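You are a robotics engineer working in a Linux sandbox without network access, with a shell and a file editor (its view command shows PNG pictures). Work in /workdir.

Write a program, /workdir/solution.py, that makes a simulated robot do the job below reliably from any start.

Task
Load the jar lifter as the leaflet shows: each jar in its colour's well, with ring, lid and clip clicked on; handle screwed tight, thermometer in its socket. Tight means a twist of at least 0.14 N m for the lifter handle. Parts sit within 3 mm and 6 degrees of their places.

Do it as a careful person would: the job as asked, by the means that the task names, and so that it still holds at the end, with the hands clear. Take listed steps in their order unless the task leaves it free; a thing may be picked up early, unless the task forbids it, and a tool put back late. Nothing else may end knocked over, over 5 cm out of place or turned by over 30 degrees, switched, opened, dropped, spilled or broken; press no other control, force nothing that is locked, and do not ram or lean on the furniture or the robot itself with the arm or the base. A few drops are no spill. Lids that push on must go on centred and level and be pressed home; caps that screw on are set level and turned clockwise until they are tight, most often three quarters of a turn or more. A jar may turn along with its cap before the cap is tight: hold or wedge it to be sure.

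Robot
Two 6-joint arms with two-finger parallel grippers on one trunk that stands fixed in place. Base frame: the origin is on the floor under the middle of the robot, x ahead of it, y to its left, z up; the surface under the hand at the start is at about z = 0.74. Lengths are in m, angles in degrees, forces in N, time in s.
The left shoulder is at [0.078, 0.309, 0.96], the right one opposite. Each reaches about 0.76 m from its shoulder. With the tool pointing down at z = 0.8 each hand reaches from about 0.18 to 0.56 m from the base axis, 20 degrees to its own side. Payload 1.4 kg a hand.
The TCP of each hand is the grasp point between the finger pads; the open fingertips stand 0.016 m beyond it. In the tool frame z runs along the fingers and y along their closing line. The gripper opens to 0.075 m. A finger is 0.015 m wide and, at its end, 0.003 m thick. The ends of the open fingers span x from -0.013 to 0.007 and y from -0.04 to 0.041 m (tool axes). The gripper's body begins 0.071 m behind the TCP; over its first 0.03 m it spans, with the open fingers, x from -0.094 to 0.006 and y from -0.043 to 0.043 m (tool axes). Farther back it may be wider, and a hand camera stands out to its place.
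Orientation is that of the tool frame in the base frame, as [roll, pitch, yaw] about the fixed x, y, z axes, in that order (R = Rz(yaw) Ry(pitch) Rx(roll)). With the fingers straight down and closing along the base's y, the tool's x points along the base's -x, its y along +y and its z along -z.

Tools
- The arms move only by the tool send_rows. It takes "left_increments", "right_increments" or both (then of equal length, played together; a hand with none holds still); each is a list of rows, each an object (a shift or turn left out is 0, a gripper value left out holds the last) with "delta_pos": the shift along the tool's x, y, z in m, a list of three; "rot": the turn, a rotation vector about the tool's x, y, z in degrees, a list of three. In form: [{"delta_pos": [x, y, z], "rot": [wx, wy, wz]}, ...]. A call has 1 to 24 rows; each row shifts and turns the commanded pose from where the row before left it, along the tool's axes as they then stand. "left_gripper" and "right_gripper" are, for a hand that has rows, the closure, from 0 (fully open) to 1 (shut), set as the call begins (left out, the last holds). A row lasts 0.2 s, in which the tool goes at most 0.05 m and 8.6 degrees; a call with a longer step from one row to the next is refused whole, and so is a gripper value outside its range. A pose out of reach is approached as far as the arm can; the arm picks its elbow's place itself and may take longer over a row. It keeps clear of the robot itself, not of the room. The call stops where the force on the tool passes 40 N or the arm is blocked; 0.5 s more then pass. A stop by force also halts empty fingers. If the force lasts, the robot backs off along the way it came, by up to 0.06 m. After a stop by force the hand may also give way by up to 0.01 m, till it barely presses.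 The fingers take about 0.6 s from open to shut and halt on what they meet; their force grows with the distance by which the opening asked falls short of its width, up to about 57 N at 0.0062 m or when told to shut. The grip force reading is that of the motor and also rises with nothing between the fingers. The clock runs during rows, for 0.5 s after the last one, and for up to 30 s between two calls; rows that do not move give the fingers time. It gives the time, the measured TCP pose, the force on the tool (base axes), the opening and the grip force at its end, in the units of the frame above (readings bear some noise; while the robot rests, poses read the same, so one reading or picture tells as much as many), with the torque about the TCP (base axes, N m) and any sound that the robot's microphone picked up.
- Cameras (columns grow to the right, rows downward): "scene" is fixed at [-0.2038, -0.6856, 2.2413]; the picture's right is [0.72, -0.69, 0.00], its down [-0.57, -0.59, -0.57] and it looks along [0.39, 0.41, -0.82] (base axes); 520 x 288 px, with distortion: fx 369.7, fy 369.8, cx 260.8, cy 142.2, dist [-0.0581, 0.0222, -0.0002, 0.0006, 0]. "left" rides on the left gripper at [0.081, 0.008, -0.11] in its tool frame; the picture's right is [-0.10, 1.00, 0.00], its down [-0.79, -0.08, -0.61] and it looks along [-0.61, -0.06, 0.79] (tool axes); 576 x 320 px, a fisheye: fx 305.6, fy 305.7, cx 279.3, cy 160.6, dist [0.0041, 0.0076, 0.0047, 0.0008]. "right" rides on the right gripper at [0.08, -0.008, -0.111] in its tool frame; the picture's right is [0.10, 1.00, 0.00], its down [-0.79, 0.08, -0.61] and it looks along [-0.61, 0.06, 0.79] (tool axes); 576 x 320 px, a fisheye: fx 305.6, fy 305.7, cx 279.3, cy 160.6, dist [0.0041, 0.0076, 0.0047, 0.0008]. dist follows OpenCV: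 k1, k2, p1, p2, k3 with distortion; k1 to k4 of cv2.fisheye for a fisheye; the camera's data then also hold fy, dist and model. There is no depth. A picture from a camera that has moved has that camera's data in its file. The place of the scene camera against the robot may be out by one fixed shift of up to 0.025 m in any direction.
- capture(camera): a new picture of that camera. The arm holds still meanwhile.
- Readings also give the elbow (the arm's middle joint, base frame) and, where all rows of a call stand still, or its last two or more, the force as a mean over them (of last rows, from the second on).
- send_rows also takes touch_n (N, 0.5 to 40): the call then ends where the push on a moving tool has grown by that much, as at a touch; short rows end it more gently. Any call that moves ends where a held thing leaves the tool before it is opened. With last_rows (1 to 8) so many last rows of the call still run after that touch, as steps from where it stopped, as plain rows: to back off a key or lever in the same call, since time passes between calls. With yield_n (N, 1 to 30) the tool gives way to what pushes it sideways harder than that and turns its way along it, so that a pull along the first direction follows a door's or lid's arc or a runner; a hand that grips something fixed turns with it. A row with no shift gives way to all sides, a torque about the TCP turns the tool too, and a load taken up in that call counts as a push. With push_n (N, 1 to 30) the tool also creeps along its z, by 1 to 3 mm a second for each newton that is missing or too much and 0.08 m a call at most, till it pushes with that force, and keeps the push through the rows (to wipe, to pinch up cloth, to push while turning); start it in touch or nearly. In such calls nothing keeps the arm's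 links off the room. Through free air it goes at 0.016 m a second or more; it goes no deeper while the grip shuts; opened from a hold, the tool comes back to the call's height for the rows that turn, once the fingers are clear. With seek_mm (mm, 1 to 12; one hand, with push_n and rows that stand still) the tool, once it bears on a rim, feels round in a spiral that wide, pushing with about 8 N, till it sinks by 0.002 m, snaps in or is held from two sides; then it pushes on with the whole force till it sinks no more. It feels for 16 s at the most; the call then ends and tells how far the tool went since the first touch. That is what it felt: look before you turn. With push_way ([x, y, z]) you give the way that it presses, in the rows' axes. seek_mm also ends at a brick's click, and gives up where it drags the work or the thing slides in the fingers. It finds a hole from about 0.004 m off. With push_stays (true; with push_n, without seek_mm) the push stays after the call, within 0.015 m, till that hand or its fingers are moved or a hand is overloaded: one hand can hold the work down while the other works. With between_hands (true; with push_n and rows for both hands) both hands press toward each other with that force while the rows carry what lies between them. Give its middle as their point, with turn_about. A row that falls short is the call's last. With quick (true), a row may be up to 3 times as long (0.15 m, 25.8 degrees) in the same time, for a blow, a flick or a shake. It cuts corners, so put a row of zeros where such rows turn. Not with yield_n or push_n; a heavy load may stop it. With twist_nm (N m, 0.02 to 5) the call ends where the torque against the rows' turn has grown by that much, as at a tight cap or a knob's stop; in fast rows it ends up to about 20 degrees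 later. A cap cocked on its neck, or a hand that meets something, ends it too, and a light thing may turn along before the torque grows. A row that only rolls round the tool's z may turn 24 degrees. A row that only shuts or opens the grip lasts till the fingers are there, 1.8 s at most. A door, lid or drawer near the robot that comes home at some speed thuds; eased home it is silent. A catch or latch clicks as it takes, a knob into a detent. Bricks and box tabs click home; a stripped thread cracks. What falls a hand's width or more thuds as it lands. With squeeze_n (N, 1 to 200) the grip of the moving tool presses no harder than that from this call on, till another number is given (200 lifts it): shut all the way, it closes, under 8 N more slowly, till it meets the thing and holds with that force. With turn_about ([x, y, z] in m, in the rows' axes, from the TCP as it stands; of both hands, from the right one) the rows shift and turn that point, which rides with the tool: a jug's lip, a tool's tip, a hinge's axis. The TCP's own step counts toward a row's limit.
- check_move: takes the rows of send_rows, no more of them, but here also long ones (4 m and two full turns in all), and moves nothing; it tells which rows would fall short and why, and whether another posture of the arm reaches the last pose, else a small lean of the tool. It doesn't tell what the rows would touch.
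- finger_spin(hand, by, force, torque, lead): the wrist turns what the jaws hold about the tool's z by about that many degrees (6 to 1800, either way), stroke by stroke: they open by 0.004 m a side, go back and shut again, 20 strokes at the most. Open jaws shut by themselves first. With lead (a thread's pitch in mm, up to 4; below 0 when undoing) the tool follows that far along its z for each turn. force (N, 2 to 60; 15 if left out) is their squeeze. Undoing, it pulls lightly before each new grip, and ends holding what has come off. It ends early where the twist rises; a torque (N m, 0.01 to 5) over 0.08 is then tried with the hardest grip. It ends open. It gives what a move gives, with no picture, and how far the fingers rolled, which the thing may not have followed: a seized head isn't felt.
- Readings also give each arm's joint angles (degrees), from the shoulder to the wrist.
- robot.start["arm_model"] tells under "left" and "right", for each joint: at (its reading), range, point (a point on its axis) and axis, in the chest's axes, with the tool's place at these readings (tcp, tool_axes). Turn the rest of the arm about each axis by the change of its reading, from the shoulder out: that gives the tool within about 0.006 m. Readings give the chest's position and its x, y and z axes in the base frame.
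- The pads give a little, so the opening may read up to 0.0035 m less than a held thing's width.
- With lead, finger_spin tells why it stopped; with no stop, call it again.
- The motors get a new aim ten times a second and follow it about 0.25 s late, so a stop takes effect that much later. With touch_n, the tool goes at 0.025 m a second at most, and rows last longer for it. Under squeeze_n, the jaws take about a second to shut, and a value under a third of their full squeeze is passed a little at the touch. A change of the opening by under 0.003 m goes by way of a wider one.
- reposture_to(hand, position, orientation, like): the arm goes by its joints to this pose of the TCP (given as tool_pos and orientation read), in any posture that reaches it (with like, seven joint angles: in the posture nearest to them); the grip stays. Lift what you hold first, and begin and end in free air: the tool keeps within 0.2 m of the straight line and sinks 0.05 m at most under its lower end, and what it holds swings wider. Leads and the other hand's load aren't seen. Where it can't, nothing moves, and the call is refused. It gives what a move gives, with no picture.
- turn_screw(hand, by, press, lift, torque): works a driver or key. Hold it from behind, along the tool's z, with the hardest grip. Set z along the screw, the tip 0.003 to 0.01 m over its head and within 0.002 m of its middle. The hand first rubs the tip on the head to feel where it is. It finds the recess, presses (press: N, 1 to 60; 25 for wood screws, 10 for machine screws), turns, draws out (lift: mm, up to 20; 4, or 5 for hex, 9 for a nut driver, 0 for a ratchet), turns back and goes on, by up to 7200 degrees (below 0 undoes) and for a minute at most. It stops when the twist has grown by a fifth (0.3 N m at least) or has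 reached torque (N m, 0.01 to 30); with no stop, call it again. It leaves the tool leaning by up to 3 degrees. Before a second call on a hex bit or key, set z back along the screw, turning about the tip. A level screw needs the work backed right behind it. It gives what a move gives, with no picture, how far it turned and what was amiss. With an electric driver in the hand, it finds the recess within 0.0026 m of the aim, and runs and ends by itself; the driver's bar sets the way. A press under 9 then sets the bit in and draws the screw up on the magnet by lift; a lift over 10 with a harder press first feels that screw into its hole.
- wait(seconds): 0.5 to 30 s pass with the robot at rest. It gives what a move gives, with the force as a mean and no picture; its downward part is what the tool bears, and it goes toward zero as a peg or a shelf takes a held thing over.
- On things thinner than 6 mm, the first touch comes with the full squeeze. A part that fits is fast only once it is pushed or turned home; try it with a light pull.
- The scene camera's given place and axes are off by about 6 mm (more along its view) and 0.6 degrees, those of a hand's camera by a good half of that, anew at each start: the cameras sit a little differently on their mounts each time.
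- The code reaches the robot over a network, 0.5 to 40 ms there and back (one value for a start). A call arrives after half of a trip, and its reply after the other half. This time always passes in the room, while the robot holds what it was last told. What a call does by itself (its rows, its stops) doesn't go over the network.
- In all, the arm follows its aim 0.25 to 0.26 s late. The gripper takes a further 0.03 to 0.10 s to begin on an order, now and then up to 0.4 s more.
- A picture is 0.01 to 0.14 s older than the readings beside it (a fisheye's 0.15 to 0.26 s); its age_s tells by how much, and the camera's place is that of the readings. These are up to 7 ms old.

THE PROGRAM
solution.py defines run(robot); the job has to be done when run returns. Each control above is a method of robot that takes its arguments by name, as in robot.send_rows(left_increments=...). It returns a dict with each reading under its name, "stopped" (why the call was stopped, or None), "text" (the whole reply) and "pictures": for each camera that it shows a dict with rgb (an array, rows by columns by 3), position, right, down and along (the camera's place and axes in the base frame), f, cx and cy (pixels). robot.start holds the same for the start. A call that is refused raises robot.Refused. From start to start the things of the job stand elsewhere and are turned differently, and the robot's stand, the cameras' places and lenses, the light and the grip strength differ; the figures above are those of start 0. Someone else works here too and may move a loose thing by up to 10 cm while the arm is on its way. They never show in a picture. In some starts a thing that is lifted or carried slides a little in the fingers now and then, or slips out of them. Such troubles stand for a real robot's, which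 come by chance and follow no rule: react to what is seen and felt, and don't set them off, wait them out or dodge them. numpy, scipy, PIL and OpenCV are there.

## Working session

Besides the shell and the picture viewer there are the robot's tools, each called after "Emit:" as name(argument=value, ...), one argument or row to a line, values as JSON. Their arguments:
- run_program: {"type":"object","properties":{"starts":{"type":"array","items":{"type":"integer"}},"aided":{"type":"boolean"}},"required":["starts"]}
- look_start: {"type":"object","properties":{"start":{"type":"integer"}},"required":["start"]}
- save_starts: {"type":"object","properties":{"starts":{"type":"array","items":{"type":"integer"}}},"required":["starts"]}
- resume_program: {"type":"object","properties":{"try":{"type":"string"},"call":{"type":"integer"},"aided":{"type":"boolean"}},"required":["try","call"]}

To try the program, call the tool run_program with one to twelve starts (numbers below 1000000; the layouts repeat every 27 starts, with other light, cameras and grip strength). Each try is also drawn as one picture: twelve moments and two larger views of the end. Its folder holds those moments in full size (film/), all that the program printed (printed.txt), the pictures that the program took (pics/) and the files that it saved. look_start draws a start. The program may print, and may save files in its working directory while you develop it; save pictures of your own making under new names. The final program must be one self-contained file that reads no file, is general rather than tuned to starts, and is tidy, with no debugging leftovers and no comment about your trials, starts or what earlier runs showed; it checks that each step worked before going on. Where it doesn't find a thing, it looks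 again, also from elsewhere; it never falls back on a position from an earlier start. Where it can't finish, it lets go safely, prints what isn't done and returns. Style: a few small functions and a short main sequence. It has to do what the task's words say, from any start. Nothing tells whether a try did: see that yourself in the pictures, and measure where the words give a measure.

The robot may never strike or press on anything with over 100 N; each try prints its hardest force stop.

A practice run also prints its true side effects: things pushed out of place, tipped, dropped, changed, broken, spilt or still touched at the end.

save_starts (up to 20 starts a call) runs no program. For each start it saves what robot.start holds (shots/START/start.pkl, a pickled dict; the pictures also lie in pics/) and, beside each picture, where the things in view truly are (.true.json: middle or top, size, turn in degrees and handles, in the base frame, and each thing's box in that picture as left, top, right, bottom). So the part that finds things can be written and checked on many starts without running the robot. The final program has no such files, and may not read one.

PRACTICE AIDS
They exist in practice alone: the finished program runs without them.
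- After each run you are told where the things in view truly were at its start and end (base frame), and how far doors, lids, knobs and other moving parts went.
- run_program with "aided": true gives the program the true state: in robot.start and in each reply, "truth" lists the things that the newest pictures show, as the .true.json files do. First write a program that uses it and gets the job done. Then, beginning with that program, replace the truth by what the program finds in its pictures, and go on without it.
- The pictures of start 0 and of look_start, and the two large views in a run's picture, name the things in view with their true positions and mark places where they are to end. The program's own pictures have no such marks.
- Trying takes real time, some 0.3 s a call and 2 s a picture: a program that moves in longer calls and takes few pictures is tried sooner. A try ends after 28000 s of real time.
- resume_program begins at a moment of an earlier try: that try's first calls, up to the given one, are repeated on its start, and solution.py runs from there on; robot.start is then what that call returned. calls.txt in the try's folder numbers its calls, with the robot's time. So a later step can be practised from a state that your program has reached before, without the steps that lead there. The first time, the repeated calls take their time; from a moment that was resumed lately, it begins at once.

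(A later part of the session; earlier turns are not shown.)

```bash
cd /workdir && cat src/h_plan.py
```

```text
# ------------------------------------------------------------------------------------- planning

# Where a part can be gripped: a frame whose y is the closing line, the width there, the depth beyond the TCP,
# the lowest height for the fingertips, and the costs of carrying and of fitting the part by that hold.
NEVER = np.inf
HOLDS = {
    **{jar: [(shift(z=58), 56, 4, 0, 0, 0)] for jar in JARS},
    "ring": [(shift(z=2.5), 56, 9, -4, 0, 0), (shift(z=2.5), 56, 13, 1.3, 1, 1)],
    "lid": [(shift(z=8), 53, 11, 2.5, 0, 0), (shift(z=4), 53, 11, -9, 1, NEVER)],
    "clip": [(shift(z=33), 15, 11, 27.5, 0, 0), (shift(z=33) @ turn("z", 90), 20, 11, 27.5, 0, 0.3),
             (shift(z=17) @ turn("z", 90), 63, 11, 0, 1, NEVER)],
    "handle": [(shift(z=132), 32, 3, 0, 0.5, 0), (shift(z=132), 32, 7, 0, 1, 1), (shift(z=139), 32, 10, 0, 1.5, NEVER),
               (shift(z=110), 14, 12, 0, 1, NEVER), (shift(z=95), 14, 7, 0, 0, NEVER),
               *((shift(z=z), 14, 11, 0, 0.5 + (95 - z) / 50, NEVER) for z in (95, 75, 55, 35))],
    "thermometer": [(shift(z=120), 38, 1, 0, 0, 0), (shift(z=120), 38, 7, 0, 1, 1), (shift(z=90), 6, 6, 0, 0.3, NEVER),
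                    *((shift(z=z), 6, 11, 0, (130 - z) / 50, NEVER) for z in (90, 72, 55)),
                    *((shift(z=119.6) @ turn("x", a) @ shift(z=12), 13, 9, 0, 1, NEVER) for a in (-90, 90))],
}


class Hold:
    """Tool poses, in a part's frame, that grip one place on it: by spin about the part's axis, and by lean."""

    def __init__(self, kind, frame, width, depth, floor, carrying, fitting):
        leans = np.arange(-140, 141, 7.0) if kind in RODS else np.r_[-180:-60:10, -60:60:5, 60:180:10]
        tools = frame @ turn("y", -leans) @ DOWN @ shift(0.4 * (17 - depth), 0, -depth)
        tools = shift(z=(floor - moved(tools, probes(0)[:8])[..., 2].min(1)).clip(0)) @ tools
        self.width, self.opening = width, min(75, width + (10 if width < 15 else 13))
        points = moved(tools, np.vstack([probes(width + 2), probes(self.opening)]))
        fits = np.min([solid.gap(points).min(1) for solid in SHAPES[kind]], 0) > 0.7
        self.spins, leans = turn("z", np.arange(0, 360, 180 if kind == "clip" else 6)), leans[fits]
        self.tools = self.spins[:, None] @ tools[fits]
        self.carrying = carrying + ((leans / 400) ** 2 if kind in RODS else np.hypot(1, leans / 25) - 1)
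        self.fitting = np.where(abs(leans) < (99 if kind in RODS else 61), fitting + (leans / 50) ** 2 + (leans < -10), NEVER)


@functools.cache
def holds(kind):
    return [Hold(kind, *row) for row in HOLDS[kind]]


Grasp = collections.namedtuple("Grasp", "cost arm hold tool")


def cheapest(options):
    return min(options, key=lambda option: option[0])


def raised(tool, distance):
    """The tool moved upward, but not along its closing line."""
    way = tool[..., 2, :3] * [1, 0, 1]
    return tool @ shift(*np.moveaxis(way, -1, 0) * distance / (size(way) + 1e-9))


def backed(tool):
    """A pose from which the camera has the gripped place in full view."""
    return raised(tool, 30) @ shift(z=-45)


def efforts(arm, tools, opening, prior, skip, berth=0):
    """What it costs to come to each tool pose and to leave it, on top of a prior cost."""
    cost = np.where(tools[..., 2, 2] < 0.1, prior + (tools[..., 2, 1] / 0.4) ** 2, np.inf)
    for stage in (tools, shift(z=35) @ tools, backed(tools)):
        able = np.isfinite(cost)
        if able.any():
            cost[able] += arm.strain(stage[able], opening, (arm.other.body, *skip), berth) / 2
    return cost


def leans_at(part, pose):
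    """For each arm and hold, what each lean costs for fitting a part at this pose."""
    return {(arm, hold): efforts(arm, pose @ hold.tools, hold.opening, hold.fitting, [part]).min(0)
            for arm in part.world.arms for hold in holds(part.kind)}


def best_grasp(part, pose, leans=None, skip=()):
    """The cheapest grasp of a part at this pose: for carrying it, or given what each lean costs at its seat."""
    leans = leans or {(arm, hold): hold.carrying for arm in part.world.arms for hold in holds(part.kind)}
    costs = {(arm, hold): efforts(arm, pose @ hold.tools, hold.opening, prior, [part, *skip])
             for (arm, hold), prior in leans.items()}
    return cheapest(Grasp(cost.min(), arm, hold, hold.tools.reshape(-1, 4, 4)[cost.argmin()])
                    for (arm, hold), cost in costs.items())


def swept(costs, steps):
    """For each spin, the highest cost on a clockwise turn of so many steps from it."""
    return np.max([np.roll(costs, n, 0) for n in range(steps + 1)], 0)


def spun(arm, pose, steps=0):
    """What it costs to let go of the held part at a pose, the pose with the easiest spin, and the drop that is left."""
    poses = pose @ holds(arm.held.kind)[0].spins
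    tools = poses @ inverse(arm.grasp())
    points = probes(round(arm.opening + 11))
    drops = (margin(points) - moved(tools, points)[..., 2]).max(1).clip(0, 65 if arm.held.askew(pose) else 8)
    cost = swept(efforts(arm, shift(z=drops) @ tools, arm.opening + 11, drops / 5, [arm.held], -2), steps)
    return cost.min(), poses[cost.argmin()], drops[cost.argmin()]


def middle(thing):
    """The point on the table under a thing's middle, or under a rod's head."""
    mark = spot(inverse(LIES[thing.kind][0])) if thing.kind in RODS else [0, 0, thing.skin[:, 2].mean()]
    return spot(thing.pose() @ shift(*mark)) * [1, 1, 0]


def remoteness(thing, offset=np.zeros(3)):
    """How far a thing would be from the nearer shoulder."""
    return np.min([size((middle(thing) + offset - at)[..., :2]) for at in SHOULDER.values()], 0)


def burdens(part):
    """The rods that lie on a part."""
    return [rod for rod in part.world.loose(RODS) if rod is not part
            and part.gap(moved(inverse(part.pose()) @ shift(z=[-4, -10, -18]) @ rod.pose(), rod.skin)).min() < 0]


def rate_shoves(arm, thing, plans):
    """For pushes through a thing's middle: their costs, the tool's first poses and its shifts.

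    A plan holds the shut fingertips' bearing, distance and height, the tool's yaw, tilt and spin, and the push's length.
    """
    world, away, (bearing, out, z, yaw, tilt, spin, length) = arm.world, middle(thing) - SHOULDER[arm.side], plans.T
    tools = shift(*middle(thing)) @ turn("z", angle(away[1], away[0]) + bearing) @ shift(out, 0, z)
    tools = tools @ turn("z", yaw - bearing) @ turn("y", -tilt) @ DOWN @ turn("z", spin) @ shift(z=-16)
    tips = moved(tools, thinned(np.vstack([solid.lines[:, :3] for solid in gripper(0)[:2]]), 4))
    gaps = thing.gap(moved(inverse(thing.pose()), tips))
    ways = (middle(thing) - tips[np.arange(len(tips)), gaps.argmin(1)]) * [1, 1, 0]
    ways *= (-np.sign(ways @ away) / size(ways))[:, None]
    shoves, riders = ways * length[:, None], [t for t in world.things if t.rides_on(thing)]
    bite = thing.gap(moved(inverse(thing.pose()), tips + 22 * ways[:, None] + [0, 0, 4])).min(1)
    light = set(world.things) - set(world.loose(["lifter", "block", "board"]))
    berth = world.gaps(moved(thing.pose(), thinned(thing.skin, 10)) + shoves[:, None], {thing, *light}, -99).min(1)
    faults = [abs(gaps.min(1) - 4.5) - 1.5, bite + 1, -berth]
    for stage, skip in ((backed(tools), []), (tools, []), (shift(*shoves.T) @ tools, riders)):
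        joints = arm.joints_to(stage).clip(LOWEST + 1, HIGHEST - 1)
        faults += [size(spot(arm.frames_at(joints)[6] - stage)) - 0.5, 2 - arm.room(joints, 0, [arm.other.body, *skip]).min(1)]
    crowding = (thing.kind in HOLDS) * (45 - berth).clip(0) / 2
    stretch = (-40 - arm.joints_to(tools)[:, 2]).clip(0)
    return remoteness(thing, shoves) + crowding + (tilt + stretch) / 5 + 10 * np.clip(faults, 0, None).sum(0), tools, shoves


def best_shove(arm, thing):
    """The best way for an arm to push a thing nearer; the block must stay about where it is."""
    top = moved(thing.pose(), thing.skin)[:, 2].max().clip(10, 38)
    bounds = [(-90, 90), (15, 38 if thing.kind in RODS else thing.extent + 20),
              (3, top - 6), (-20, 20), (0, 65), (-110, 110), (15, 35 if thing.kind == "block" else 55)]
    plan = differential_evolution(lambda plans: rate_shoves(arm, thing, plans.T)[0], bounds, maxiter=80, tol=0.001,
                                  seed=arm.world.random, polish=False, vectorized=True, updating="deferred").x
    return *(values[0] for values in rate_shoves(arm, thing, plan[None])), arm


WORKPLACE = np.array([330, 0, 0])  # both hands work on the lifter with ease when it stands here


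def best_haul(lifter):
    """The shift that takes the lifter to a good place, and the things that are in its way."""
    centre, options = middle(lifter), []
    outlines = {t: moved(t.pose(), thinned(t.skin, 8)) * [1, 1, 0] - centre for t in lifter.world.loose() if t is not lifter}
    for way in [np.zeros(3), *np.mgrid[-50:51:10, -130:131:13, :1].reshape(3, -1).T + WORKPLACE - centre]:
        track = np.linspace(0, way, 20)[:, None]
        blockers = [t for t, outline in outlines.items() if size(outline - track).min() < min(114, size(outline).min() - 1)]
        clearing = sum(60 if thing.kind in HOLDS else 999 for thing in blockers)
        options.append((size((centre + way - WORKPLACE) / [10, 8, 1]) ** 2 + 40 * way.any() + clearing, way, blockers))
    return cheapest(options)[1:]


def free_places(part, lie):
    """Poses for a part on free stretches of the table."""
    x, y, yaw = part.world.random.uniform([280, -450, 0], [620, 450, 360], (1000, 3)).T
    poses = shift(x, y) @ turn("z", yaw) @ lie
    room = part.world.gaps(moved(poses, thinned(part.skin, 15)), (part,), floor=-99).min(1)
    return poses[(room > 35) & (size(spot(poses) - WORKPLACE) > 170)]


def best_place(arm, leans):
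    """Where to set the held part down: the cost, the pose and the drop; leans are those at which it can be fitted."""
    part, options = arm.held, []
    for rank, lie in enumerate(LIES[part.kind]):
        places = (spun(arm, place) for place in free_places(part, lie)[:150])
        for cost, pose, drop in itertools.islice((place for place in places if place[0] < NEVER), 40):
            onward = best_grasp(part, pose, leans).cost if leans else 0
            if rank and onward > 3:
                onward = 3 + best_grasp(part, pose).cost / 2
            options.append((cost / 3 + min(9, onward), pose, drop))
        if options:
            return cheapest(options)
    raise Setback(f"there is no place to put the {part.kind}")


# The height of each part's seat on its base, how far above it the two begin to overlap, and the push (N) that seats it.
FITS = {"handle": (25.2, 10, 0), **{jar: (12, 16, 3) for jar in JARS}, "ring": (72, 11, 4), "lid": (76, 7, 12),
        "clip": (68, 23, 20), "thermometer": (12, 30, 5)}


class Seat:
    """The place of a part on the lifter or on a jar."""

    def __init__(self, kind, base, at=(0, 0)):
        height, self.entry, self.push = FITS[kind]
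        self.kind, self.base, self.place = kind, base, shift(*at, height)
        self.spin, self.part, self.done, self.detours = np.eye(4), None, False, 0

    def pose(self):
        return self.base.pose() @ self.place

    def tool(self, arm, height):
        """The tool pose that has the held part so high over the seat."""
        return self.pose() @ self.spin @ shift(z=height) @ inverse(arm.grasp())

    def height(self, part):
        return (inverse(self.pose()) @ part.pose())[2, 3]

    def miss(self, part):
        return size(spot(part.pose() - self.pose())[:2])

    def holds(self, part, height=0):
        off = shift(z=-height) @ inverse(self.pose()) @ part.pose()
        return size(spot(off)) < 2.8 and angle(size(off[:2, 2]), off[2, 2]) < 5.5

    def take(self, part, height=0):
        self.part = part.put(self.base, self.pose() @ shift(z=height), [0.6, 0.6, 0.1 + height / 3, 0.1, 0.1, 0.01])
        part.berth = 5 * (part.kind == "handle")


def seats_in_order(world):
    """The leaflet's steps; of the three wells, the farthest comes first."""
    lifter, wells = world.lifter, {jar: WELLS[JARS[jar.kind][0]] for jar in world.stock if jar.kind in JARS}
    jars = sorted(wells, key=lambda jar: -(lifter.pose() @ shift(*wells[jar]))[0, 3])
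    return [Seat("handle", lifter), *(Seat(jar.kind, lifter, wells[jar]) for jar in jars),
            *(Seat(kind, jar) for kind in ("ring", "lid", "clip") for jar in jars), Seat("thermometer", lifter, SOCKET)]
```

```bash
cd /workdir && cat src/f_arms.py src/i_look.py
```

```text
# ----------------------------------------------------------------------------------------- arms

BAND = np.array([0.3, 0.75, 0.3, 0.4, 0.3, 0.3])  # friction lets each joint trail its aim by so much
SCATTER = np.array([0.13, 0.15, 0.3, 0.3, 0.25, 0.2])  # and stops it so unevenly
DROOP = np.repeat([16, 3.5], 3)  # the most by which the tool comes to rest off its command
SUBSETS = np.array(list(itertools.product((0, 1), repeat=6))[1:])


class Setback(Exception):
    """A step did not work; it may be tried again."""


def links(chain):
    """Points along the forearm and the wrist's motor."""
    forearm = np.linspace(spot(chain[2] @ shift(60, 0, 60)), spot(chain[3]), 6)
    return np.stack([*forearm, *(spot(chain[4] @ shift(x)) for x in (0, 40, 78))], -2)


def margin(points):
    """The clearance that points on the gripper need; it grows from the fingertips back."""
    return 1 + 0.04 * (16 - points[:, 2])


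def detours(ends):
    """Joint paths between two stances: straight, then ever higher, then at random."""
    rng = np.random.default_rng(0)
    for n in range(-1, 100):
        over = ends.copy()
        if n >= 0:
            over[:, 2] = ends[:, 2].max() + 45 * (n % 5)
            over += (n > 4) * rng.uniform([-25, -200, -50, -30, -20, -15], [25, 30, 0, 30, 20, 15], (1 + n % 2, 6))
            over[:, 2] = over[:, 2].clip(None, 440)
            over[:, 1] = over[:, 1].clip(120, np.sqrt(514**2 - over[:, 2] ** 2))
        legs = [np.linspace(a, b, 1 + int(np.ceil(size((b - a) / [2.5, 20, 20, 6, 4, 4]))))[1:]
                for a, b in itertools.pairwise([ends[0], *over, ends[1]])]
        yield limited(joints_at(np.vstack([ends[0], *legs])))


class Arm(Hand):
    def __init__(self, robot, world, side):
        super().__init__(world, side)
        self.robot, self.held, self.chances, self.heard = robot, None, 0, ""
        self.read(robot.start, True)
        self.body, self.fingers = (Thing(world, kind, gripper(75)).put(self, self.pose(), 0.01) for kind in ("hand", "fingers"))
        self.home = shift(200, 500 * self.sign, 260) @ turn("z", 55 * self.sign) @ DOWN
        world.arms.append(self)
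        world.things.append(self.body)

    @property
    def other(self):
        return next(arm for arm in self.world.arms if arm is not self)

    def grasp(self):
        """The pose of the held part in the tool's frame."""
        return inverse(self.pose()) @ self.held.pose()

    def read(self, reply, halted):
        """Take in a reply. After a halt, the robot commands the pose that it measures."""
        axes = Rotation.from_euler("xyz", reply[self.side + "_orientation"], degrees=True).as_matrix()
        tool = pose_from(reply[self.side + "_tool_pos"], axes)
        self.reply, self.opening = reply, reply[self.side + "_opening"] * 1000
        self.heard += reply.get("heard") or ""
        if halted:
            self.command, self.aim, self.droop = tool, joints_for(self.side, tool), np.zeros(6)
        self.locate(tool)

    def send(self, path=(), opening=None, **options):
        """Play a path of joint aims as rows, and come to rest. A nearly straight elbow must move slowly, or it swings."""
        aims = [self.aim]
        for aim in path:
            step = step_between(*frames(self.side, np.array([aims[-1], aim]))[6])
            elbow = abs(aim[2] - aims[-1][2]) / max(0.5, ((aim[2] + aims[-1][2] + 152) / 56) ** 3)
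            aims += list(np.linspace(aims[-1], aim, 2 + int(max(size(step[:3]) / 40, size(step[3:]) / 6.5, elbow)))[1:])
        tools = np.array([self.command, *nudged(frames(self.side, np.array(aims[1:] + aims[-1:] * 2))[6], self.droop)])
        rows = [{"delta_pos": (step[:3] / 1000).tolist(), "rot": step[3:].tolist()}
                for step in step_between(np.eye(4), inverse(tools[:-1]) @ tools[1:])]
        if opening is not None:
            options[self.side + "_gripper"] = float(np.clip(1 - opening / 75, 0, 1))
        self.aim, self.command = aims[-1], tools[-1]
        for first in range(0, len(rows), 24):
            reply = self.robot.send_rows(**{self.side + "_increments": rows[first:first + 24]}, **options)
            halted = reply["stopped"] or "out of reach" in reply["text"]
            self.read(reply, halted)
            self.body.solids = gripper(round(self.opening))
            if self.held and self.opening < 1.5:
                raise Setback(f"the {self.held.kind} slipped out")
            if halted:
                return False
        return True

    def grip(self, opening, squeeze=200):
        self.send([self.aim] * 5, opening, squeeze_n=squeeze)

    def follow(self, path, free=True, **options):
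        """Lead the joints along a path, ahead of their friction; in free air, learn how they droop."""
        path = limited(path)
        ways = np.sign(np.diff([self.joints, *path], axis=0).round(3))
        arrived = self.send(path + BAND * ways, **options)
        if free and self.reply["stopped"]:
            raise Setback(f"the {self.side} arm {self.reply['stopped']}")
        if free and arrived:
            lag = step_between(*frames(self.side, np.array([self.joints, path[-1]]))[6])
            self.droop = np.clip(self.droop + np.clip(0.6 * lag, -DROOP / 4, DROOP / 4), -DROOP, DROOP)
        return arrived

    def glide(self, goal, pace=8, **options):
        """Move the tool in a straight line, by so many mm a row."""
        step = step_between(self.pose(), goal)
        shares = np.linspace(0, 1, 2 + int(size(step * [1, 1, 1, 2, 2, 2]) / pace))
        path = self.joints_to(nudged(self.pose(), shares[:, None] * step))
        self.follow(path[1:] - path[0] + self.joints, **options)

    def settle(self, goal, allowed, point=np.eye(4), tries=5):
        """Twitch as few joints as will do, until a point on the tool is as near its goal as allowed.

        Sideways errors are those that would be left if the shoulder alone brought the point to the goal's height.
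        Tells how many twitches it took.
        """
        for n in range(tries):
            here = self.frames_at(self.joints + np.eye(7, 6, -1))[6] @ point
            slopes, weights = step_between(here[0], here[1:]), np.eye(6) / allowed
            weights[2, :2] = -slopes[1, :2] / slopes[1, 2] / allowed[:2]
            error, slopes = step_between(self.pose() @ point, goal @ point) @ weights, slopes @ weights
            steps = error @ np.linalg.pinv(SUBSETS[:, :, None] * slopes)
            cost = size(error - steps @ slopes) ** 2 + SUBSETS @ (SCATTER * size(slopes)) ** 2 + size(steps / 5) ** 2
            if error @ error < max(1, min(cost.min() / 2, 3)):
                return n
            self.follow([self.joints + steps[cost.argmin()] / max(1, abs(steps[cost.argmin()]).max() / 3)])
        return tries

    def dipped(self, joints, depth):
        """Joint angles that have the tool so much lower by the shoulder alone, which keeps it from straying."""
        reach = size((spot(frames(self.side, joints)[6]) - SHOULDER[self.side])[:2]) - 20
        return joints + np.multiply.outer(angle(depth, reach), np.arange(6) == 1)

    def windup(self, force, point):
        """How far the joints' aims must lead them for the arm to bear on a point with a force."""
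        return torques(self.frames_at(self.joints), point, force) / STIFFNESS

    def press(self, force, point):
        lead = self.windup([0, 0, -force], point)
        self.send(np.linspace(self.aim, self.joints + lead + BAND * np.tanh(2 * lead / BAND), 4)[1:])

    def room(self, joints, opening, skip=()):
        """The clearance to spare at these joint angles: for the fingertips with their load, and for the rest of the arm."""
        chain, points = self.frames_at(joints), probes(round(opening))
        margins = margin(points)
        if self.held and self.held not in skip:
            load = moved(inverse(self.pose()) @ self.held.pose(), thinned(self.held.skin, 8))
            points, margins = np.vstack([points, load]), np.append(margins, np.ones(len(load)))
        points, margins = np.concatenate([moved(chain[6], points), links(chain)], -2), np.append(margins, [42] * 9)
        gaps = self.world.gaps(points, (self.body, self.held, *skip))
        if self.other.body not in skip:
            gaps = np.minimum(gaps, size(points[..., None, :] - links(self.other.frames_at(self.other.joints))).min(-1) - 45)
        return np.stack([(gaps - margins)[..., group].min(-1) for group in (margins < 2.3, margins >= 2.3)], -1)

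    def strain(self, tools, opening, skip=(), berth=0):
        """How awkward each tool pose is: infinite where it is out of reach or collides."""
        joints = self.joints_to(tools)
        cost, able = np.full(tools.shape[:-2], np.inf), slack(joints) > 0
        room = self.room(joints[able], opening, skip) - berth
        tightness = np.exp(-room.clip(0) / [3, 5]) @ [1, 2] + np.exp(-slack(joints[able]) / 5)
        cost[able] = np.where(room.min(-1) > 0, tightness, np.inf)
        return cost + ((joints[..., 2] + 35).clip(None, 0) / 20) ** 2 + (joints[..., 4] / 80) ** 2

    def route(self, goal, opening):
        """The joint path to a pose that leaves the most room, or None."""
        best, most = None, -4.0
        for path in detours(stance_for(self.side, frames(self.side, np.array([self.joints, self.joints_to(goal)]))[6])):
            room, steps = self.room(path, opening), 1.5 * np.arange(len(path))[:, None]
            spare = (room - np.minimum(room[0] + steps, room[-1] + steps[::-1]).clip(None, 18)).min()
            if spare > most:
                best, most = path, spare
            if spare > -0.5:
                break
        return best

    def travel(self, goal, opening=None):
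        for _ in range(3):
            path = self.route(goal, max(self.opening, opening or 0))
            if path is None:
                raise Setback(f"the {self.side} arm finds no free way")
            if self.follow(path[-max(1, len(path) - 1):], opening=opening):
                return

    def picture(self):
        """A new picture; its camera's place tells how far the arm has crept since the last reading."""
        data = self.robot.capture(camera=self.side)["pictures"][self.side]
        self.locate(pose_from(data["position"], np.transpose([data["right"], data["down"], data["along"]])) @ inverse(self.lens))
        return Picture(data, self)

    def fit_fingers(self, picture):
        """Learn from the fingers' outline how the camera sits on its mount."""
        self.fingers.solids = [Wire(np.vstack([f[0, 2], f[:3, 3]])) for f in (finger(s, self.opening) for s in (-1, 1))]
        sight(picture, self.fingers)

    def look(self, *things):
        """Take a picture, and tell for each thing whether it was where it should be."""
        picture = self.picture()
        self.world.lifter.jolt(0.15)
        return [sight(picture, thing) for thing in things]



# --------------------------------------------------------------------------------- looking round

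# Where the left hand goes to see its half of the table: x, y, z, yaw, tilt.
LOOKOUTS = np.array([(400, 70, 220, -15, 8), (250, 140, 250, -20, -3), (220, 380, 250, 15, -3),
                     (400, 440, 240, 20, 3), (470, 250, 220, -5, 10)])


def overview(world, stray):
    """Pictures of the whole table, from the lookouts or from places some way off them."""
    for arm in world.arms:
        arm.other.travel(arm.other.home)
        for x, y, z, yaw, tilt in LOOKOUTS + stray * world.random.uniform([0, -50, 0, -20, 0], [50, 50, 20, 20, 12], (5, 5)):
            tool = shift(x, y * arm.sign, z) @ turn("z", yaw * arm.sign) @ turn("y", -tilt) @ DOWN
            if np.isfinite(arm.strain(tool[None], 75, berth=10)):
                arm.travel(tool, 0)
                yield arm.picture()


def surroundings(thing, reach):
    return middle(thing)[:2] + [[-reach], [reach]]


def rummage(thing, finder):
    """Find a thing that may have fallen: roughly at first, then from close by."""
    world, pictures = thing.world, []
    found = thing in world.things and Finder(world, finder.pictures, surroundings(thing, 200)).find(thing) or finder.find(thing)
    if thing not in world.things:
        return False
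    for arm in world.arms:
        if size(middle(thing) - SHOULDER[arm.side]) < 720:
            arm.other.travel(arm.other.home)
            pictures += [arm.picture() for _ in vantages(arm, middle(thing) + [0, 0, thing.pose()[2, 3] + 15], [thing])]
    thing.fallen = True
    return Finder(world, pictures, surroundings(thing, 110)).find(thing) or found


def survey(world):
    """Find everything that stands on the table; look again from elsewhere while something is missing."""
    sought = sorted((thing for thing in world.stock if thing.base is world), key=lambda thing: thing.fallen)
    for stray in (0.3, 1, 1):
        finder = Finder(world, list(overview(world, stray)))
        for thing in list(sought):
            if rummage(thing, finder) if thing.fallen else finder.find(thing):
                sought.remove(thing)
            thing.fallen = thing in sought and thing.kind in HOLDS and (thing in world.things or stray == 1)
        if not sought:
            break
    world.things[:] = [thing for thing in world.things if thing not in sought or thing.kind not in HOLDS]
    world.stale = False


def circle_lifter(arm, views):
    """View the lifter from these distances, yaws and tilts."""
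    lifter = arm.world.lifter
    for n, (distance, yaw, tilt) in enumerate(views):
        away = spot(lifter.pose()) - SHOULDER[arm.side]
        tilts = tilt + np.clip((size(away[:2]) - 470) / 4, 0, 30) + np.arange(0, 30, 5)
        tools = shift(*spot(lifter.pose()) + [0, 0, 30]) @ turn("z", angle(away[1], away[0]) + yaw) @ turn("y", -tilts) @ DOWN @ shift(z=-distance)
        arm.travel(tools[np.isfinite(arm.strain(tools, 75)).argmax()], 75 * (n % 2))
        picture = arm.picture()
        arm.fit_fingers(picture)
        if not sight(picture, lifter):
            raise Setback("the lifter is not where it was")


def calibrate(world):
    """Find the lifter and learn both arms' errors on it; the last view shows that it has stayed put."""
    found = (p for p in overview(world, 0.3) if Finder(world, [p]).find(world.lifter, 25))
    picture = next(found, None)
    if not picture:
        raise Setback("the lifter is nowhere to be seen")
    first = next(arm for arm in world.arms if arm.side == picture.hand.side)
    views = [(170, 0, 10), (130, 40, 8), (130, -40, 8), (130, 0, 30), (190, -15, -8), (100, 0, 3)]
    for arm, count in ((first, 6), (first.other, 6), (first, 1)):
        arm.other.travel(arm.other.home)
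        circle_lifter(arm, views[:count])


def watch(arm, *things):
    """See that these things and their neighbours are where they should be; False if they are all hidden."""
    picture, world = arm.picture(), arm.world
    if arm.held:
        arm.held.jolt(1.4)
        sight(picture, arm.held)
    near = [t for t in world.loose() if t not in things and size(spot(t.pose()) - spot(arm.pose())) < 200]
    seen = {thing: sight(picture, thing) for thing in (*things, *near)}
    for thing in seen:
        if seen[thing] is False and thing.base is world:
            before = thing.pose()
            seen[thing] = Finder(world, [picture], surroundings(thing, 260)).find(thing)
            if not seen[thing] and thing in things or size(moved(thing.pose() - before, thing.skin)).max() > 12:
                raise Setback(f"the {thing.kind} is not where it was")
    return any(seen[thing] for thing in things)


def viewpoints(arm, points, things):
    """Free tool poses whose cameras see the first of some points, and the share of them all that each sees."""
    arm.grip(0)
    picture, away = arm.picture(), points[0] - SHOULDER[arm.side]
    yaw, tilt, aside, ahead, far = arm.world.random.uniform([-80, -10, -38, 15, 170], [80, 50, 38, 35, 380], (1500, 5)).T
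    in_view = spot(arm.lens) + spot(turn("y", -ahead) @ turn("x", aside) @ shift(z=far))
    tools = shift(*points[0]) @ turn("z", angle(away[1], away[0]) + yaw) @ turn("y", -tilt) @ DOWN @ shift(*-in_view.T)
    tools = tools[arm.strain(tools, 0, berth=15) < 1][:300]
    seen = lookup(picture.free, picture.project(moved(inverse(tools @ arm.lens), points)))
    screens = [t for t in arm.world.things if t not in (arm.body, *things) and size(spot(t.pose()) - points[0]) < 300]
    seen &= np.reshape([arm.world.unhidden(points, eye, screens) for eye in spot(tools @ arm.lens)], seen.shape) > 0
    return tools[seen[:, 0]], seen[seen[:, 0]].mean(1)


def vantages(arm, foot, things):
    """Take a hand to two places, far apart, from which it sees a point and what stands over it."""
    tools, shares = viewpoints(arm, foot + np.vstack([between([0, 0, 0], [0, 0, 100], 10), 50 * circle(1, 1) - [0, 0, 8]]), things)
    rays = spot(tools @ arm.lens) - foot
    squares = size(rays)[:, None, None] ** 2
    worth = (np.eye(3) * squares - rays[:, None] * rays[..., None]) * (300 * shares[:, None, None] / squares) ** 2
    doubt = np.trace(inverse(worth[:, None] + worth + np.eye(3) / 100)[..., :2, :2], 0, 2, 3)
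    ranking = doubt.min(1, initial=np.inf).argsort()
    for _ in range(2):
        for chosen in itertools.islice((n for n in ranking[:30] if arm.route(tools[n], 0) is not None), 1):
            arm.travel(tools[chosen])
            yield
            ranking = doubt[chosen].argsort()


def observe(arm, foot, things):
    """Look at a part on or over its seat from two sides; False if it or its base isn't seen."""
    seen = [arm.look(*things) for _ in vantages(arm, foot, things)]
    return any(any(view[:-1]) for view in seen) and any(view[-1] for view in seen)
```

```bash
cd /workdir && cat exp/dev.py exp/inj.py exp/none.py mk; cat tools/mk2.sh
```

```text
# ---- dev tail
import pickle, sys, traceback, copyreg, time, gzip
np.set_printoptions(precision=1,suppress=True,linewidth=200,floatmode='fixed',legacy='1.25')
FRUITS={k:v[0] for k,v in JARS.items()}
KIND={'jar lifter':'lifter','bottled plum jar':'plum jar','bottled apricot jar':'apricot jar','bottled gooseberry jar':'gooseberry jar','rubber ring':'ring','bottling lid':'lid','spring clip':'clip','lifter handle':'handle','bottling thermometer':'thermometer','ring board':'board','drilled block':'block'}
def true_pose(t):
    c=np.array(t['centre'])*1000-[0,0,TABLE];k=KIND[t['name']]
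    return shift(*c)@turn('z',t['yaw'])@turn('x',t['tilt'] if k in('handle','thermometer') and t['tilt']>60 else 0)@shift(z=-t['size'][2]*500)
def objects(w): return [w]+w.arms+[a.body for a in w.arms]+[a.fingers for a in w.arms]+w.things[:1]+w.stock
def freeze(w):
    O=objects(w);ids={id(o):i for i,o in enumerate(O)}
    A=[{k:(ids.get(id(v)) if k=='held' else v) for k,v in vars(a).items() if k not in('robot','world','body','fingers','reply')} for a in w.arms]
    T=[{k:(ids.get(id(v),0) if k=='base' else v) for k,v in vars(t).items() if k not in('world','solids','skin')} for t in O[3:]]
    return dict(stale=w.stale,state=w.state,cov=w.cov,arms=A,all=T,known=[ids[id(t)] for t in w.things],rng=w.random.bit_generator.state)
def unfreeze(d,robot):
    w=World();A=[Arm(robot,w,s) for s in SHOULDER];O=objects(w)
    for a,v in zip(A,d['arms']): vars(a).update(v);a.held=O[v['held']] if v['held'] else None;a.body.solids=gripper(round(a.opening))
    for t,v in zip(O[3:],d['all']): vars(t).update(v);t.base=O[v['base']]
    w.state,w.cov,w.things=d['state'],d['cov'],[O[i] for i in d['known']];w.random.bit_generator.state=d['rng'];w.stale=d.get('stale',False);return w
def nm(a):
    if isinstance(a,Thing): return a.kind+('%d'%(a.world.stock.index(a)%3) if a.kind in('ring','lid','clip') else '')
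    if isinstance(a,Hand): return a.side[0].upper()
    if isinstance(a,Picture): return 'pic'+nm(a.hand)
    if isinstance(a,Grasp): return '<%s w%d lean%.0f c%.1f>'%(nm(a.arm),a.hold.width,angle(-a.tool[2,0],-a.tool[2,2]),a.cost)
    if isinstance(a,Seat): return '['+a.kind+'/'+a.base.kind[:4]+']'
    if isinstance(a,np.ndarray): return str(spot(a).round().astype(int)) if a.shape==(4,4) else str(a) if a.size<9 else '..'
    if isinstance(a,(list,tuple)): return '('+' '.join(map(nm,a))+')' if len(a)<6 else '..'
    return '%.2f'%a if isinstance(a,float) else str(a) if isinstance(a,(int,str,bool,np.bool_,type(None))) else ''
def traced(f):
    def g(*a,**k):
        say('>',f.__name__,*map(nm,a))
        try: r=f(*a,**k)
        except Setback as e:
            if not hasattr(e,'told'): e.told=1;say('SETBACK',f.__name__,e)
            raise
        if r is not None: say('<',f.__name__,nm(r))
        return r
    return g
def instrument():
    G=globals()
    for n in 'rummage haul calibrate survey pick put_down observe insert inspect tighten rake uncover recover release fill clear_away review'.split():
        if n in G: G[n]=traced(G[n])
    winit=World.__init__
    def winit2(s): winit(s);SPY.w=s
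    World.__init__=winit2
    def after(name,f):
        g=G[name]
        def h(*a,**k):
            n=len(SPY.log);r=g(*a,**k);f(r,SPY.log[n:],*a);return r
        G[name]=h
    off=lambda seat,p:step_between(seat.pose(),p.pose())
    F=lambda a,r:np.array(r.get(a.side+'_mean force',r[a.side+'_force']))
    after('aim',lambda r,L,a,seat,*_:say('AIM',off(seat,a.held),'calls',len(L)))
    after('rub',lambda r,L,a,seat,f:say('RUB',f,off(seat,a.held)))
    for n in('press_home','catch_thread'): after(n,lambda r,L,a,seat,*_:say('HOME',r,off(seat,a.held),'Fz',np.array([F(a,l[2])[2] for l in L]),a.heard))
    after('insert',lambda r,L,a,seat:say('SEATED',nm(seat),off(seat,seat.part)))
    after('stroke',lambda r,L,a,s,_,span,sq:say('STROKE',span,sq,[round(100*l[2][a.side+'_torque'][2]) for l in L if l[2][a.side+'_opening']<.034],terr(s.part),terr(s.base).split('at')[-1]))
    after('inspect',lambda r,L,a,seat,p:say('INSPECT',r,off(seat,p)))
    after('approach',lambda r,L,a,t,tool,o:say('AT',step_between(t.pose()@tool,a.pose()),'q',a.joints.round().astype(int),'cant%.0f'%np.degrees(np.arcsin(abs(a.pose()[2,1]))),'droop',a.droop))
    after('clasp',lambda r,L,a,w,sq:None if r else say('CLASP',w,a.opening))
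    after('best_shove',lambda r,L,a,t:say('SHOVE',nm(a),'r%.0f'%remoteness(t),'c%.0f'%r[0],r[2][:2],'tilt%.0f'%np.degrees(np.arccos(-r[1][2,2]))))
    find,sight0,init=Finder.find,sight,Match.__init__;last=[0]
    def init2(s,*a): init(s,*a);last.append(s)
    acc=Match.accept
    def acc2(s): acc(s);s.taken=1
    Match.accept=acc2
    merits=[0];check=Finder.check;Finder.check=lambda s,t:merits.append(check(s,t)) or merits[-1]
    def find2(s,t,*a): del merits[1:];r=find(s,t,*a);del last[:];say('FIND' if t.fallen else 'find',nm(t),r,'%.2f'%max(merits),terr(t,SPY.all[-200:]) if r else '');return r
    def sight2(p,t):
        b=t.pose();del last[:];r=sight0(p,t);j=len(last)>1 and hasattr(last[1],'taken');m=last[j]
        if m.seen>.1: say('JOLT m%.2f'%last[0].merit if j else ' see',nm(p.hand),nm(t),r,'m%.2f c%.2f s%.2f z%.1f'%(m.merit,m.colour,m.seen,size(m.z)),step_between(b,t.pose())[:5],terr(t))
        return r
    pinit=Picture.__init__
    def pinit2(s,data,hand):
        pickle.dump(dict(freeze(hand.world),cam=hand.side,pic=data,truth=SPY.truth),gzip.open('snap%04d.pkl'%SPY.n,'wb',1));pinit(s,data,hand)
    Picture.__init__=pinit2
    Finder.find,G['sight'],Match.__init__=find2,sight2,init2
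CAP=1750
class Spy:
    def __init__(s,robot):
        global SPY;SPY=s;s.r=robot;s.start=robot.start;s.Refused=robot.Refused;s.n=0;s.truth=robot.start.get('truth',[]);s.all=list(s.truth);s.w=None;s.t=0;s.log=[]
    def __getattr__(s,name):
        def call(**kw):
            if s.n>=CAP: raise RuntimeError('cap')
            r=getattr(s.r,name)(**kw);s.n+=1;s.t=r.get('time',s.t)
            if name=='capture':
                s.truth=r.get('truth') or [];s.all+=s.truth
            else:
                s.log.append((s.n,kw,{k:v for k,v in r.items() if k not in('pictures','truth')}))
                odd=[l for l in r['text'].split('\n') if 'out of reach' in l or not l.startswith(('left','right','chest','time','stops so','stopped'))]
                if odd or r['stopped']: say('  !!',(r['stopped'] or '')[:90],odd)
            return r
        return call
def say(*a): print('[%d]'%SPY.n,' '.join(' '.join('%.2f'%x if isinstance(x,float) else str(x) for x in a).split(' ')).replace('True','T').replace('False','F').replace('   ',' ').replace('  ',' ').replace('  ',' ').replace('[ ','['),file=open('log.txt','a'))
def terr(th,truth=None):
    T=[t for t in (truth or SPY.truth) if KIND.get(t['name'])==th.kind]
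    if not T: return nm(th.pose())
    c=spot(th.pose()@shift(z=T[0]['size'][2]*500));t=min(T,key=lambda t:size(np.array(t['centre'])*1000-[0,0,TABLE]-c));p=np.array(t['centre'])*1000-[0,0,TABLE]
    return 'err%s at%s t%s/%.1f y%.0f'%(c-p,p.round().astype(int),t['tilt'],np.degrees(np.arccos(min(1,th.pose()[2,2]))),t['yaw'])
def from_truth(w,spread=2.):
    TT=[]
    for t in SPY.all[::-1]:
        if t['name'] in KIND and not any(o['name']==t['name'] and np.allclose(o['centre'],t['centre'],atol=0.02) for o in TT): TT.append(t)
    for t in TT:
        k=KIND[t['name']];rod=k in('handle','thermometer');P=true_pose(t)
        if any(o.kind==k and size(spot(o.pose())-spot(P))<20 for o in w.things): continue
        w.things.append(Thing(w,k).put(w,P,[.3,.3,.05,.02,.02,.4] if k=='lifter' else [spread,spread,1,1,1,1] if rod else [spread,spread,.1,.05,.05,1.5 if k in('clip','block','board') else .01],P@shift(z=100*rod)))
main=run
def run(robot):
    instrument()
    try: main(Spy(robot))
    except Exception as e: say('cap' if str(e)=='cap' else traceback.format_exc()[-700:]);print(repr(e))
    pickle.dump(SPY.log,open('log.pkl','wb'));say('cpu',time.process_time())
# dev only: lets a carried part go now and then, to practise the recovery
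def inject(p):
    trav=Arm.travel;R=[]
    def travel(a,goal,opening=None):
        if not R: R.append(np.random.default_rng(int(a.robot.start['pictures']['left']['rgb'].sum())))
        if a.held and R[0].random()<p and len(R)<4:
            path=a.route(goal,a.opening)
            if path is not None and len(path)>5:
                R.append(0);m=max(2,int(len(path)*R[0].uniform(.3,.9)));a.follow(path[1:m]);say('DROP',nm(a.held),a.held.pose()[:3,3])
                a.follow(path[m-1:],opening=min(75,a.opening+6));a.grip(0);return
        trav(a,goal,opening)
    Arm.travel=travel
inject(.09)

#!/bin/sh
cd /workdir; cat src/[a-y]_*.py exp/dev.py exp/common.py "$@" > solution.py
#!/bin/bash
# mock on layouts, print condensed logs
cd /workdir; printf '%s\n' "$@" | xargs -P2 -I{} sh -c "timeout ${T:-280} python3 tools/mock2.py {} > /tmp/mockout{} 2>&1"
for n in "$@"; do echo "== $(tail -1 /tmp/mockout$n)"; grep -E "${G:-direct|pick|SETBACK|Error|cpu|observe}" /tmp/mock$n/log.txt | cut -c1-${C:-110} | head -${H:-14}; done
```

```bash
cd /workdir; ls runs | tail -30; df -h /workdir | tail -1
```

```text
024_start20
024_start21
024_start3
024_start5
024_start9
025_start15
026_start15
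027_start15
028_start54
028_start55
028_start56
028_start57
028_start58
028_start60
028_start62
028_start63
028_start64
028_start66
028_start75
028_start76
029_start1
029_start15
029_start18
029_start2
029_start22
029_start24
029_start25
029_start26
029_start3
029_start8
/dev/vda        252G  9.5G   72G  12% /
```

```bash
cd /workdir && cat src/c_models.py src/g_find.py
```

```text
WELLS = {"green": (0, 62), "orange": (53.7, -31), "purple": (-53.7, -31)}
JARS = {"gooseberry jar": ("green", "green"), "apricot jar": ("orange", "apricot"), "plum jar": ("purple", "purple")}
SOCKET = (0, -78)
SHAPES = {
    "lifter": [Tube("grey", 98.3, 4, 12), Tube("any", 9, 12, 42, 3.9, SOCKET), Tube("any", 8.5, 12, 25.2),
               Tube("any", 2.7, 25.2, 35.2), *(Tube(paint, 34.1, 12, 27.7, 29, at) for paint, at in WELLS.items())],
    **{jar: [Tube("glass", 28, 0, 70.6), Tube("any", 18.6, 73, 82.5), Fruit(paint, 18.6, 82.5, 82.5), Fruit(paint, 18, 2, 60)]
       for jar, (_, paint) in JARS.items()},
    "ring": [Tube("red", 28, 0, 4, 22.5)],
    "lid": [Tube("gold", 24, 12.2, 15), Tube("gold", 26.3, 0, 12.2), Tube("glass", 21.6, 0, 0.1)],
    "clip": [box("black", (-10.2, 10.2), (-7.5, 7.5), (26.4, 37.7)), box("steel", (-31.6, 31.6), (-9, 9), (26, 26.4)),
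             box("any", (31.2, 31.6), (-9, 9), (0, 26)), box("any", (-31.6, -31.2), (-9, 9), (0, 26))],
    "handle": [Tube("any", 11.9, 142.3, 146), Tube("black", 15.8, 122, 142.3), Tube("steel", 6.8, 0, 122, 3.3)],
    "thermometer": [Tube("steel", 18.9, 113.2, 126), Tube("steel", 3, 0, 113.2)],
    "block": [box("brown", (-65, 65), (-35, 35), (0, 38))],
    "board": [box("brown", (-125, 125), (-36, 36), (0, 8)), *(Tube("any", 20.5, 8, 24, 0, (x, 0)) for x in (-86, 0, 86))],
    "shelf": [box("black", (-120, 140), (-460, 460), (90, 165))],
}
RODS = ["handle", "thermometer"]


def lies(middle, *ways):
    """Poses that have a thing's middle over the origin, one for each tilt and height."""
    return [shift(z=height) @ turn("x", tilt) @ shift(z=-middle) for tilt, height in ways]


# How things come to lie, the usual way first; a rod's head counts as its middle.
LIES = {
    **{kind: [np.eye(4)] for kind in SHAPES},
    **{jar: lies(40, (0, 40), (90, 28)) for jar in JARS},
    "ring": lies(2, (0, 2), (28, 15)),
    "lid": lies(7.5, (0, 7.5), (28, 19), (62, 27), (90, 26.3), (152, 19), (180, 7.5)),
    "clip": lies(26, (0, 26), (90, 9), (180, 11.7)),
    "handle": lies(132, (85.8, 16.7)),
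    "thermometer": lies(120, (82, 19.7)),
}
# After how many degrees each thing that isn't round looks the same again.
TURNS = {"lifter": 360, "handle": 360, "thermometer": 360, "clip": 180, "block": 180, "board": 180}
STOCK = ["lifter", *["ring"] * 3, "board", "block", *JARS, *["lid"] * 3, "handle", *["clip"] * 3, "thermometer"]

# -------------------------------------------------------------------------------- finding things

CELL = 4
TABLE_SPAN = np.array([(140, -720), (920, 720)])


class Finder:
    """Finds things on a part of the table, from the paints that some pictures show at each height."""

    def __init__(self, world, pictures, span=TABLE_SPAN):
        self.world, self.pictures, self.rays = world, pictures, {}
        self.x, self.y = np.meshgrid(*(np.arange(*ends, CELL) for ends in np.transpose(span)), indexing="ij")
        self.nearness = [np.float32(500 / size(self.cells(25) - spot(p.camera))) ** 4 for p in pictures]

    def cells(self, height):
        return np.dstack([self.x, self.y, np.full(self.x.shape, height)])

    def unexplained(self, picture, sought):
        share = picture.free.astype(np.float32)
        for thing in self.world.things:
            for solid in thing.solids if thing.kind in STOCK and not thing.rides_on(sought) else ():
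                share *= 1 - picture.cover(thing.pose(), [solid]) * picture.paint(solid.paint)
        return share

    def layer(self, paint, level):
        """How well each cell at a height shows a paint, mostly as the nearest cameras see it."""
        if level not in self.rays:
            self.rays[level] = [lookup(np.arange(p.free.size, dtype=np.int32).reshape(p.free.shape),
                                       p.pixels(self.cells(level * CELL))) for p in self.pictures]
        weights = [near * share.take(rays) for near, share, rays in zip(self.nearness, self.shares, self.rays[level])]
        fits = (weight * p.paint(paint).take(rays) for weight, p, rays in zip(weights, self.pictures, self.rays[level]))
        layer = sum(fits, np.float32(0 * self.x)) / (sum(weights) + 0.1)
        if paint == "steel":  # wide grey areas are paper
            layer *= 1 - cv2.dilate(np.uint8(blurred(self.layer("grey", level), 6) > 0.62), np.ones((9, 9)))
        return layer

    def guesses(self, thing, lie, heights):
        """Poses where a thing's paints show on it and not beside it, the likeliest first."""
        yaws = np.arange(0, TURNS.get(thing.kind, 1) if abs(lie[2, 2]) > 0.99 else 360, 5 if thing.extent > 70 else 12)
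        rests = (shift(z=heights)[:, None] @ turn("z", yaws) @ lie).reshape(-1, 4, 4)
        self.shares, layer = [self.unexplained(p, thing) for p in self.pictures], functools.cache(self.layer)
        rng, scores = np.random.default_rng(0), np.zeros((len(rests), *self.x.shape), np.float32)
        tops = {solid: solid.skin[solid.gap(solid.skin + lie[2, :3]) > 0.3] for solid in thing.solids}
        painted = [(solid, top) for solid, top in tops.items() if solid.paint in PAINTS and len(top)]
        for solid, top in painted:
            around = rng.choice(top, 400) + rng.normal(0, [12, 12, 0], (400, 3)) @ lie[:3, :3]
            points = np.vstack([top[np.arange(24) * len(top) // 24], around[thing.gap(around) > 8][:24]])
            for score, cells in zip(scores, (moved(rests, points) / CELL).round().astype(int)):
                fits = [np.roll(layer(solid.paint, k), (-i, -j), (0, 1)) for i, j, k in cells]
                score += np.log(np.clip(sum(fits[:24]) / 24 - sum(fits[24:]) / 28, 0.02, 1)) / len(painted)
        while scores.max() > np.log(0.06):
            n, i, j = np.unravel_index(scores.argmax(), scores.shape)
            yield shift(self.x[i, j], self.y[i, j]) @ rests[n]
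            alike = size(step_between(rests[n], rests) / [1, 1, 10, 1, 1, 30]) < 1
            scores[alike[:, None, None] & (np.hypot(self.x - self.x[i, j], self.y - self.y[i, j]) < 25)] = -9

    def candidates(self, thing):
        """A thing's known pose, then guesses: for its usual lie, or for any lie and height if it may have fallen."""
        if thing in self.world.things:
            yield thing.pose()
        if thing.fallen:
            for lie, heights in itertools.product(LIES[thing.kind], ([0], [12, 24])):
                yield from itertools.islice(self.guesses(thing, lie, heights), 9 // len(LIES[thing.kind]) + 1)
        else:
            yield from itertools.islice(self.guesses(thing, LIES[thing.kind][0], [20, 0] if thing.kind == "ring" else [0]), 19)

    def check(self, thing):
        """Match a thing in the pictures that show it best, and tell how well it fits."""
        skin, fits, weights = moved(thing.pose(), thing.skin), [0], [0.2 if thing.askew(thing.pose()) else 0.03]
        views = [(lookup(p.free, p.pixels(skin)).mean() ** 2 * 400 / size(skin - spot(p.camera)).mean(), p) for p in self.pictures]
        for worth, picture in sorted(views, key=lambda view: -view[0])[:3]:
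            self.world.fade(picture.hand.play, PLAY, 0)
            match = Match(picture, thing)
            fits, weights = fits + [match.merit], weights + [worth * match.seen**2]
            if match.merit > 0.42:
                match.accept()
            elif match.seen > 0.8:
                break
        skin = moved(thing.pose(), thing.skin)
        gaps = self.world.gaps(skin, [t for t in self.world.things if t.rides_on(thing)], -5)
        return np.average(fits, weights=weights) * (np.mean(gaps < 2) < 0.5 and skin[:, 0].mean() > TABLE_SPAN[0, 0])

    def find(self, thing, doubt=5):
        """Put a thing where it fits best; False, with nothing changed, if it fits nowhere."""
        world, best, most = self.world, None, 0.52
        before = world.state, world.cov, dict(vars(thing))
        for n, pose in enumerate(self.candidates(thing)):
            merit = self.check(thing.lay(pose, doubt + thing.extent / 25))
            if merit > most:
                best, most = (world.state, world.cov, dict(vars(thing))), merit
            world.state, world.cov, thing.__dict__ = *before[:2], dict(before[2])
            if most > 0.58 + 0.15 / (1 + n) and not thing.fallen:
                break
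        if best:
            world.state, world.cov, thing.__dict__ = best
            world.things += [thing] * (thing not in world.things)
        return bool(best)
```

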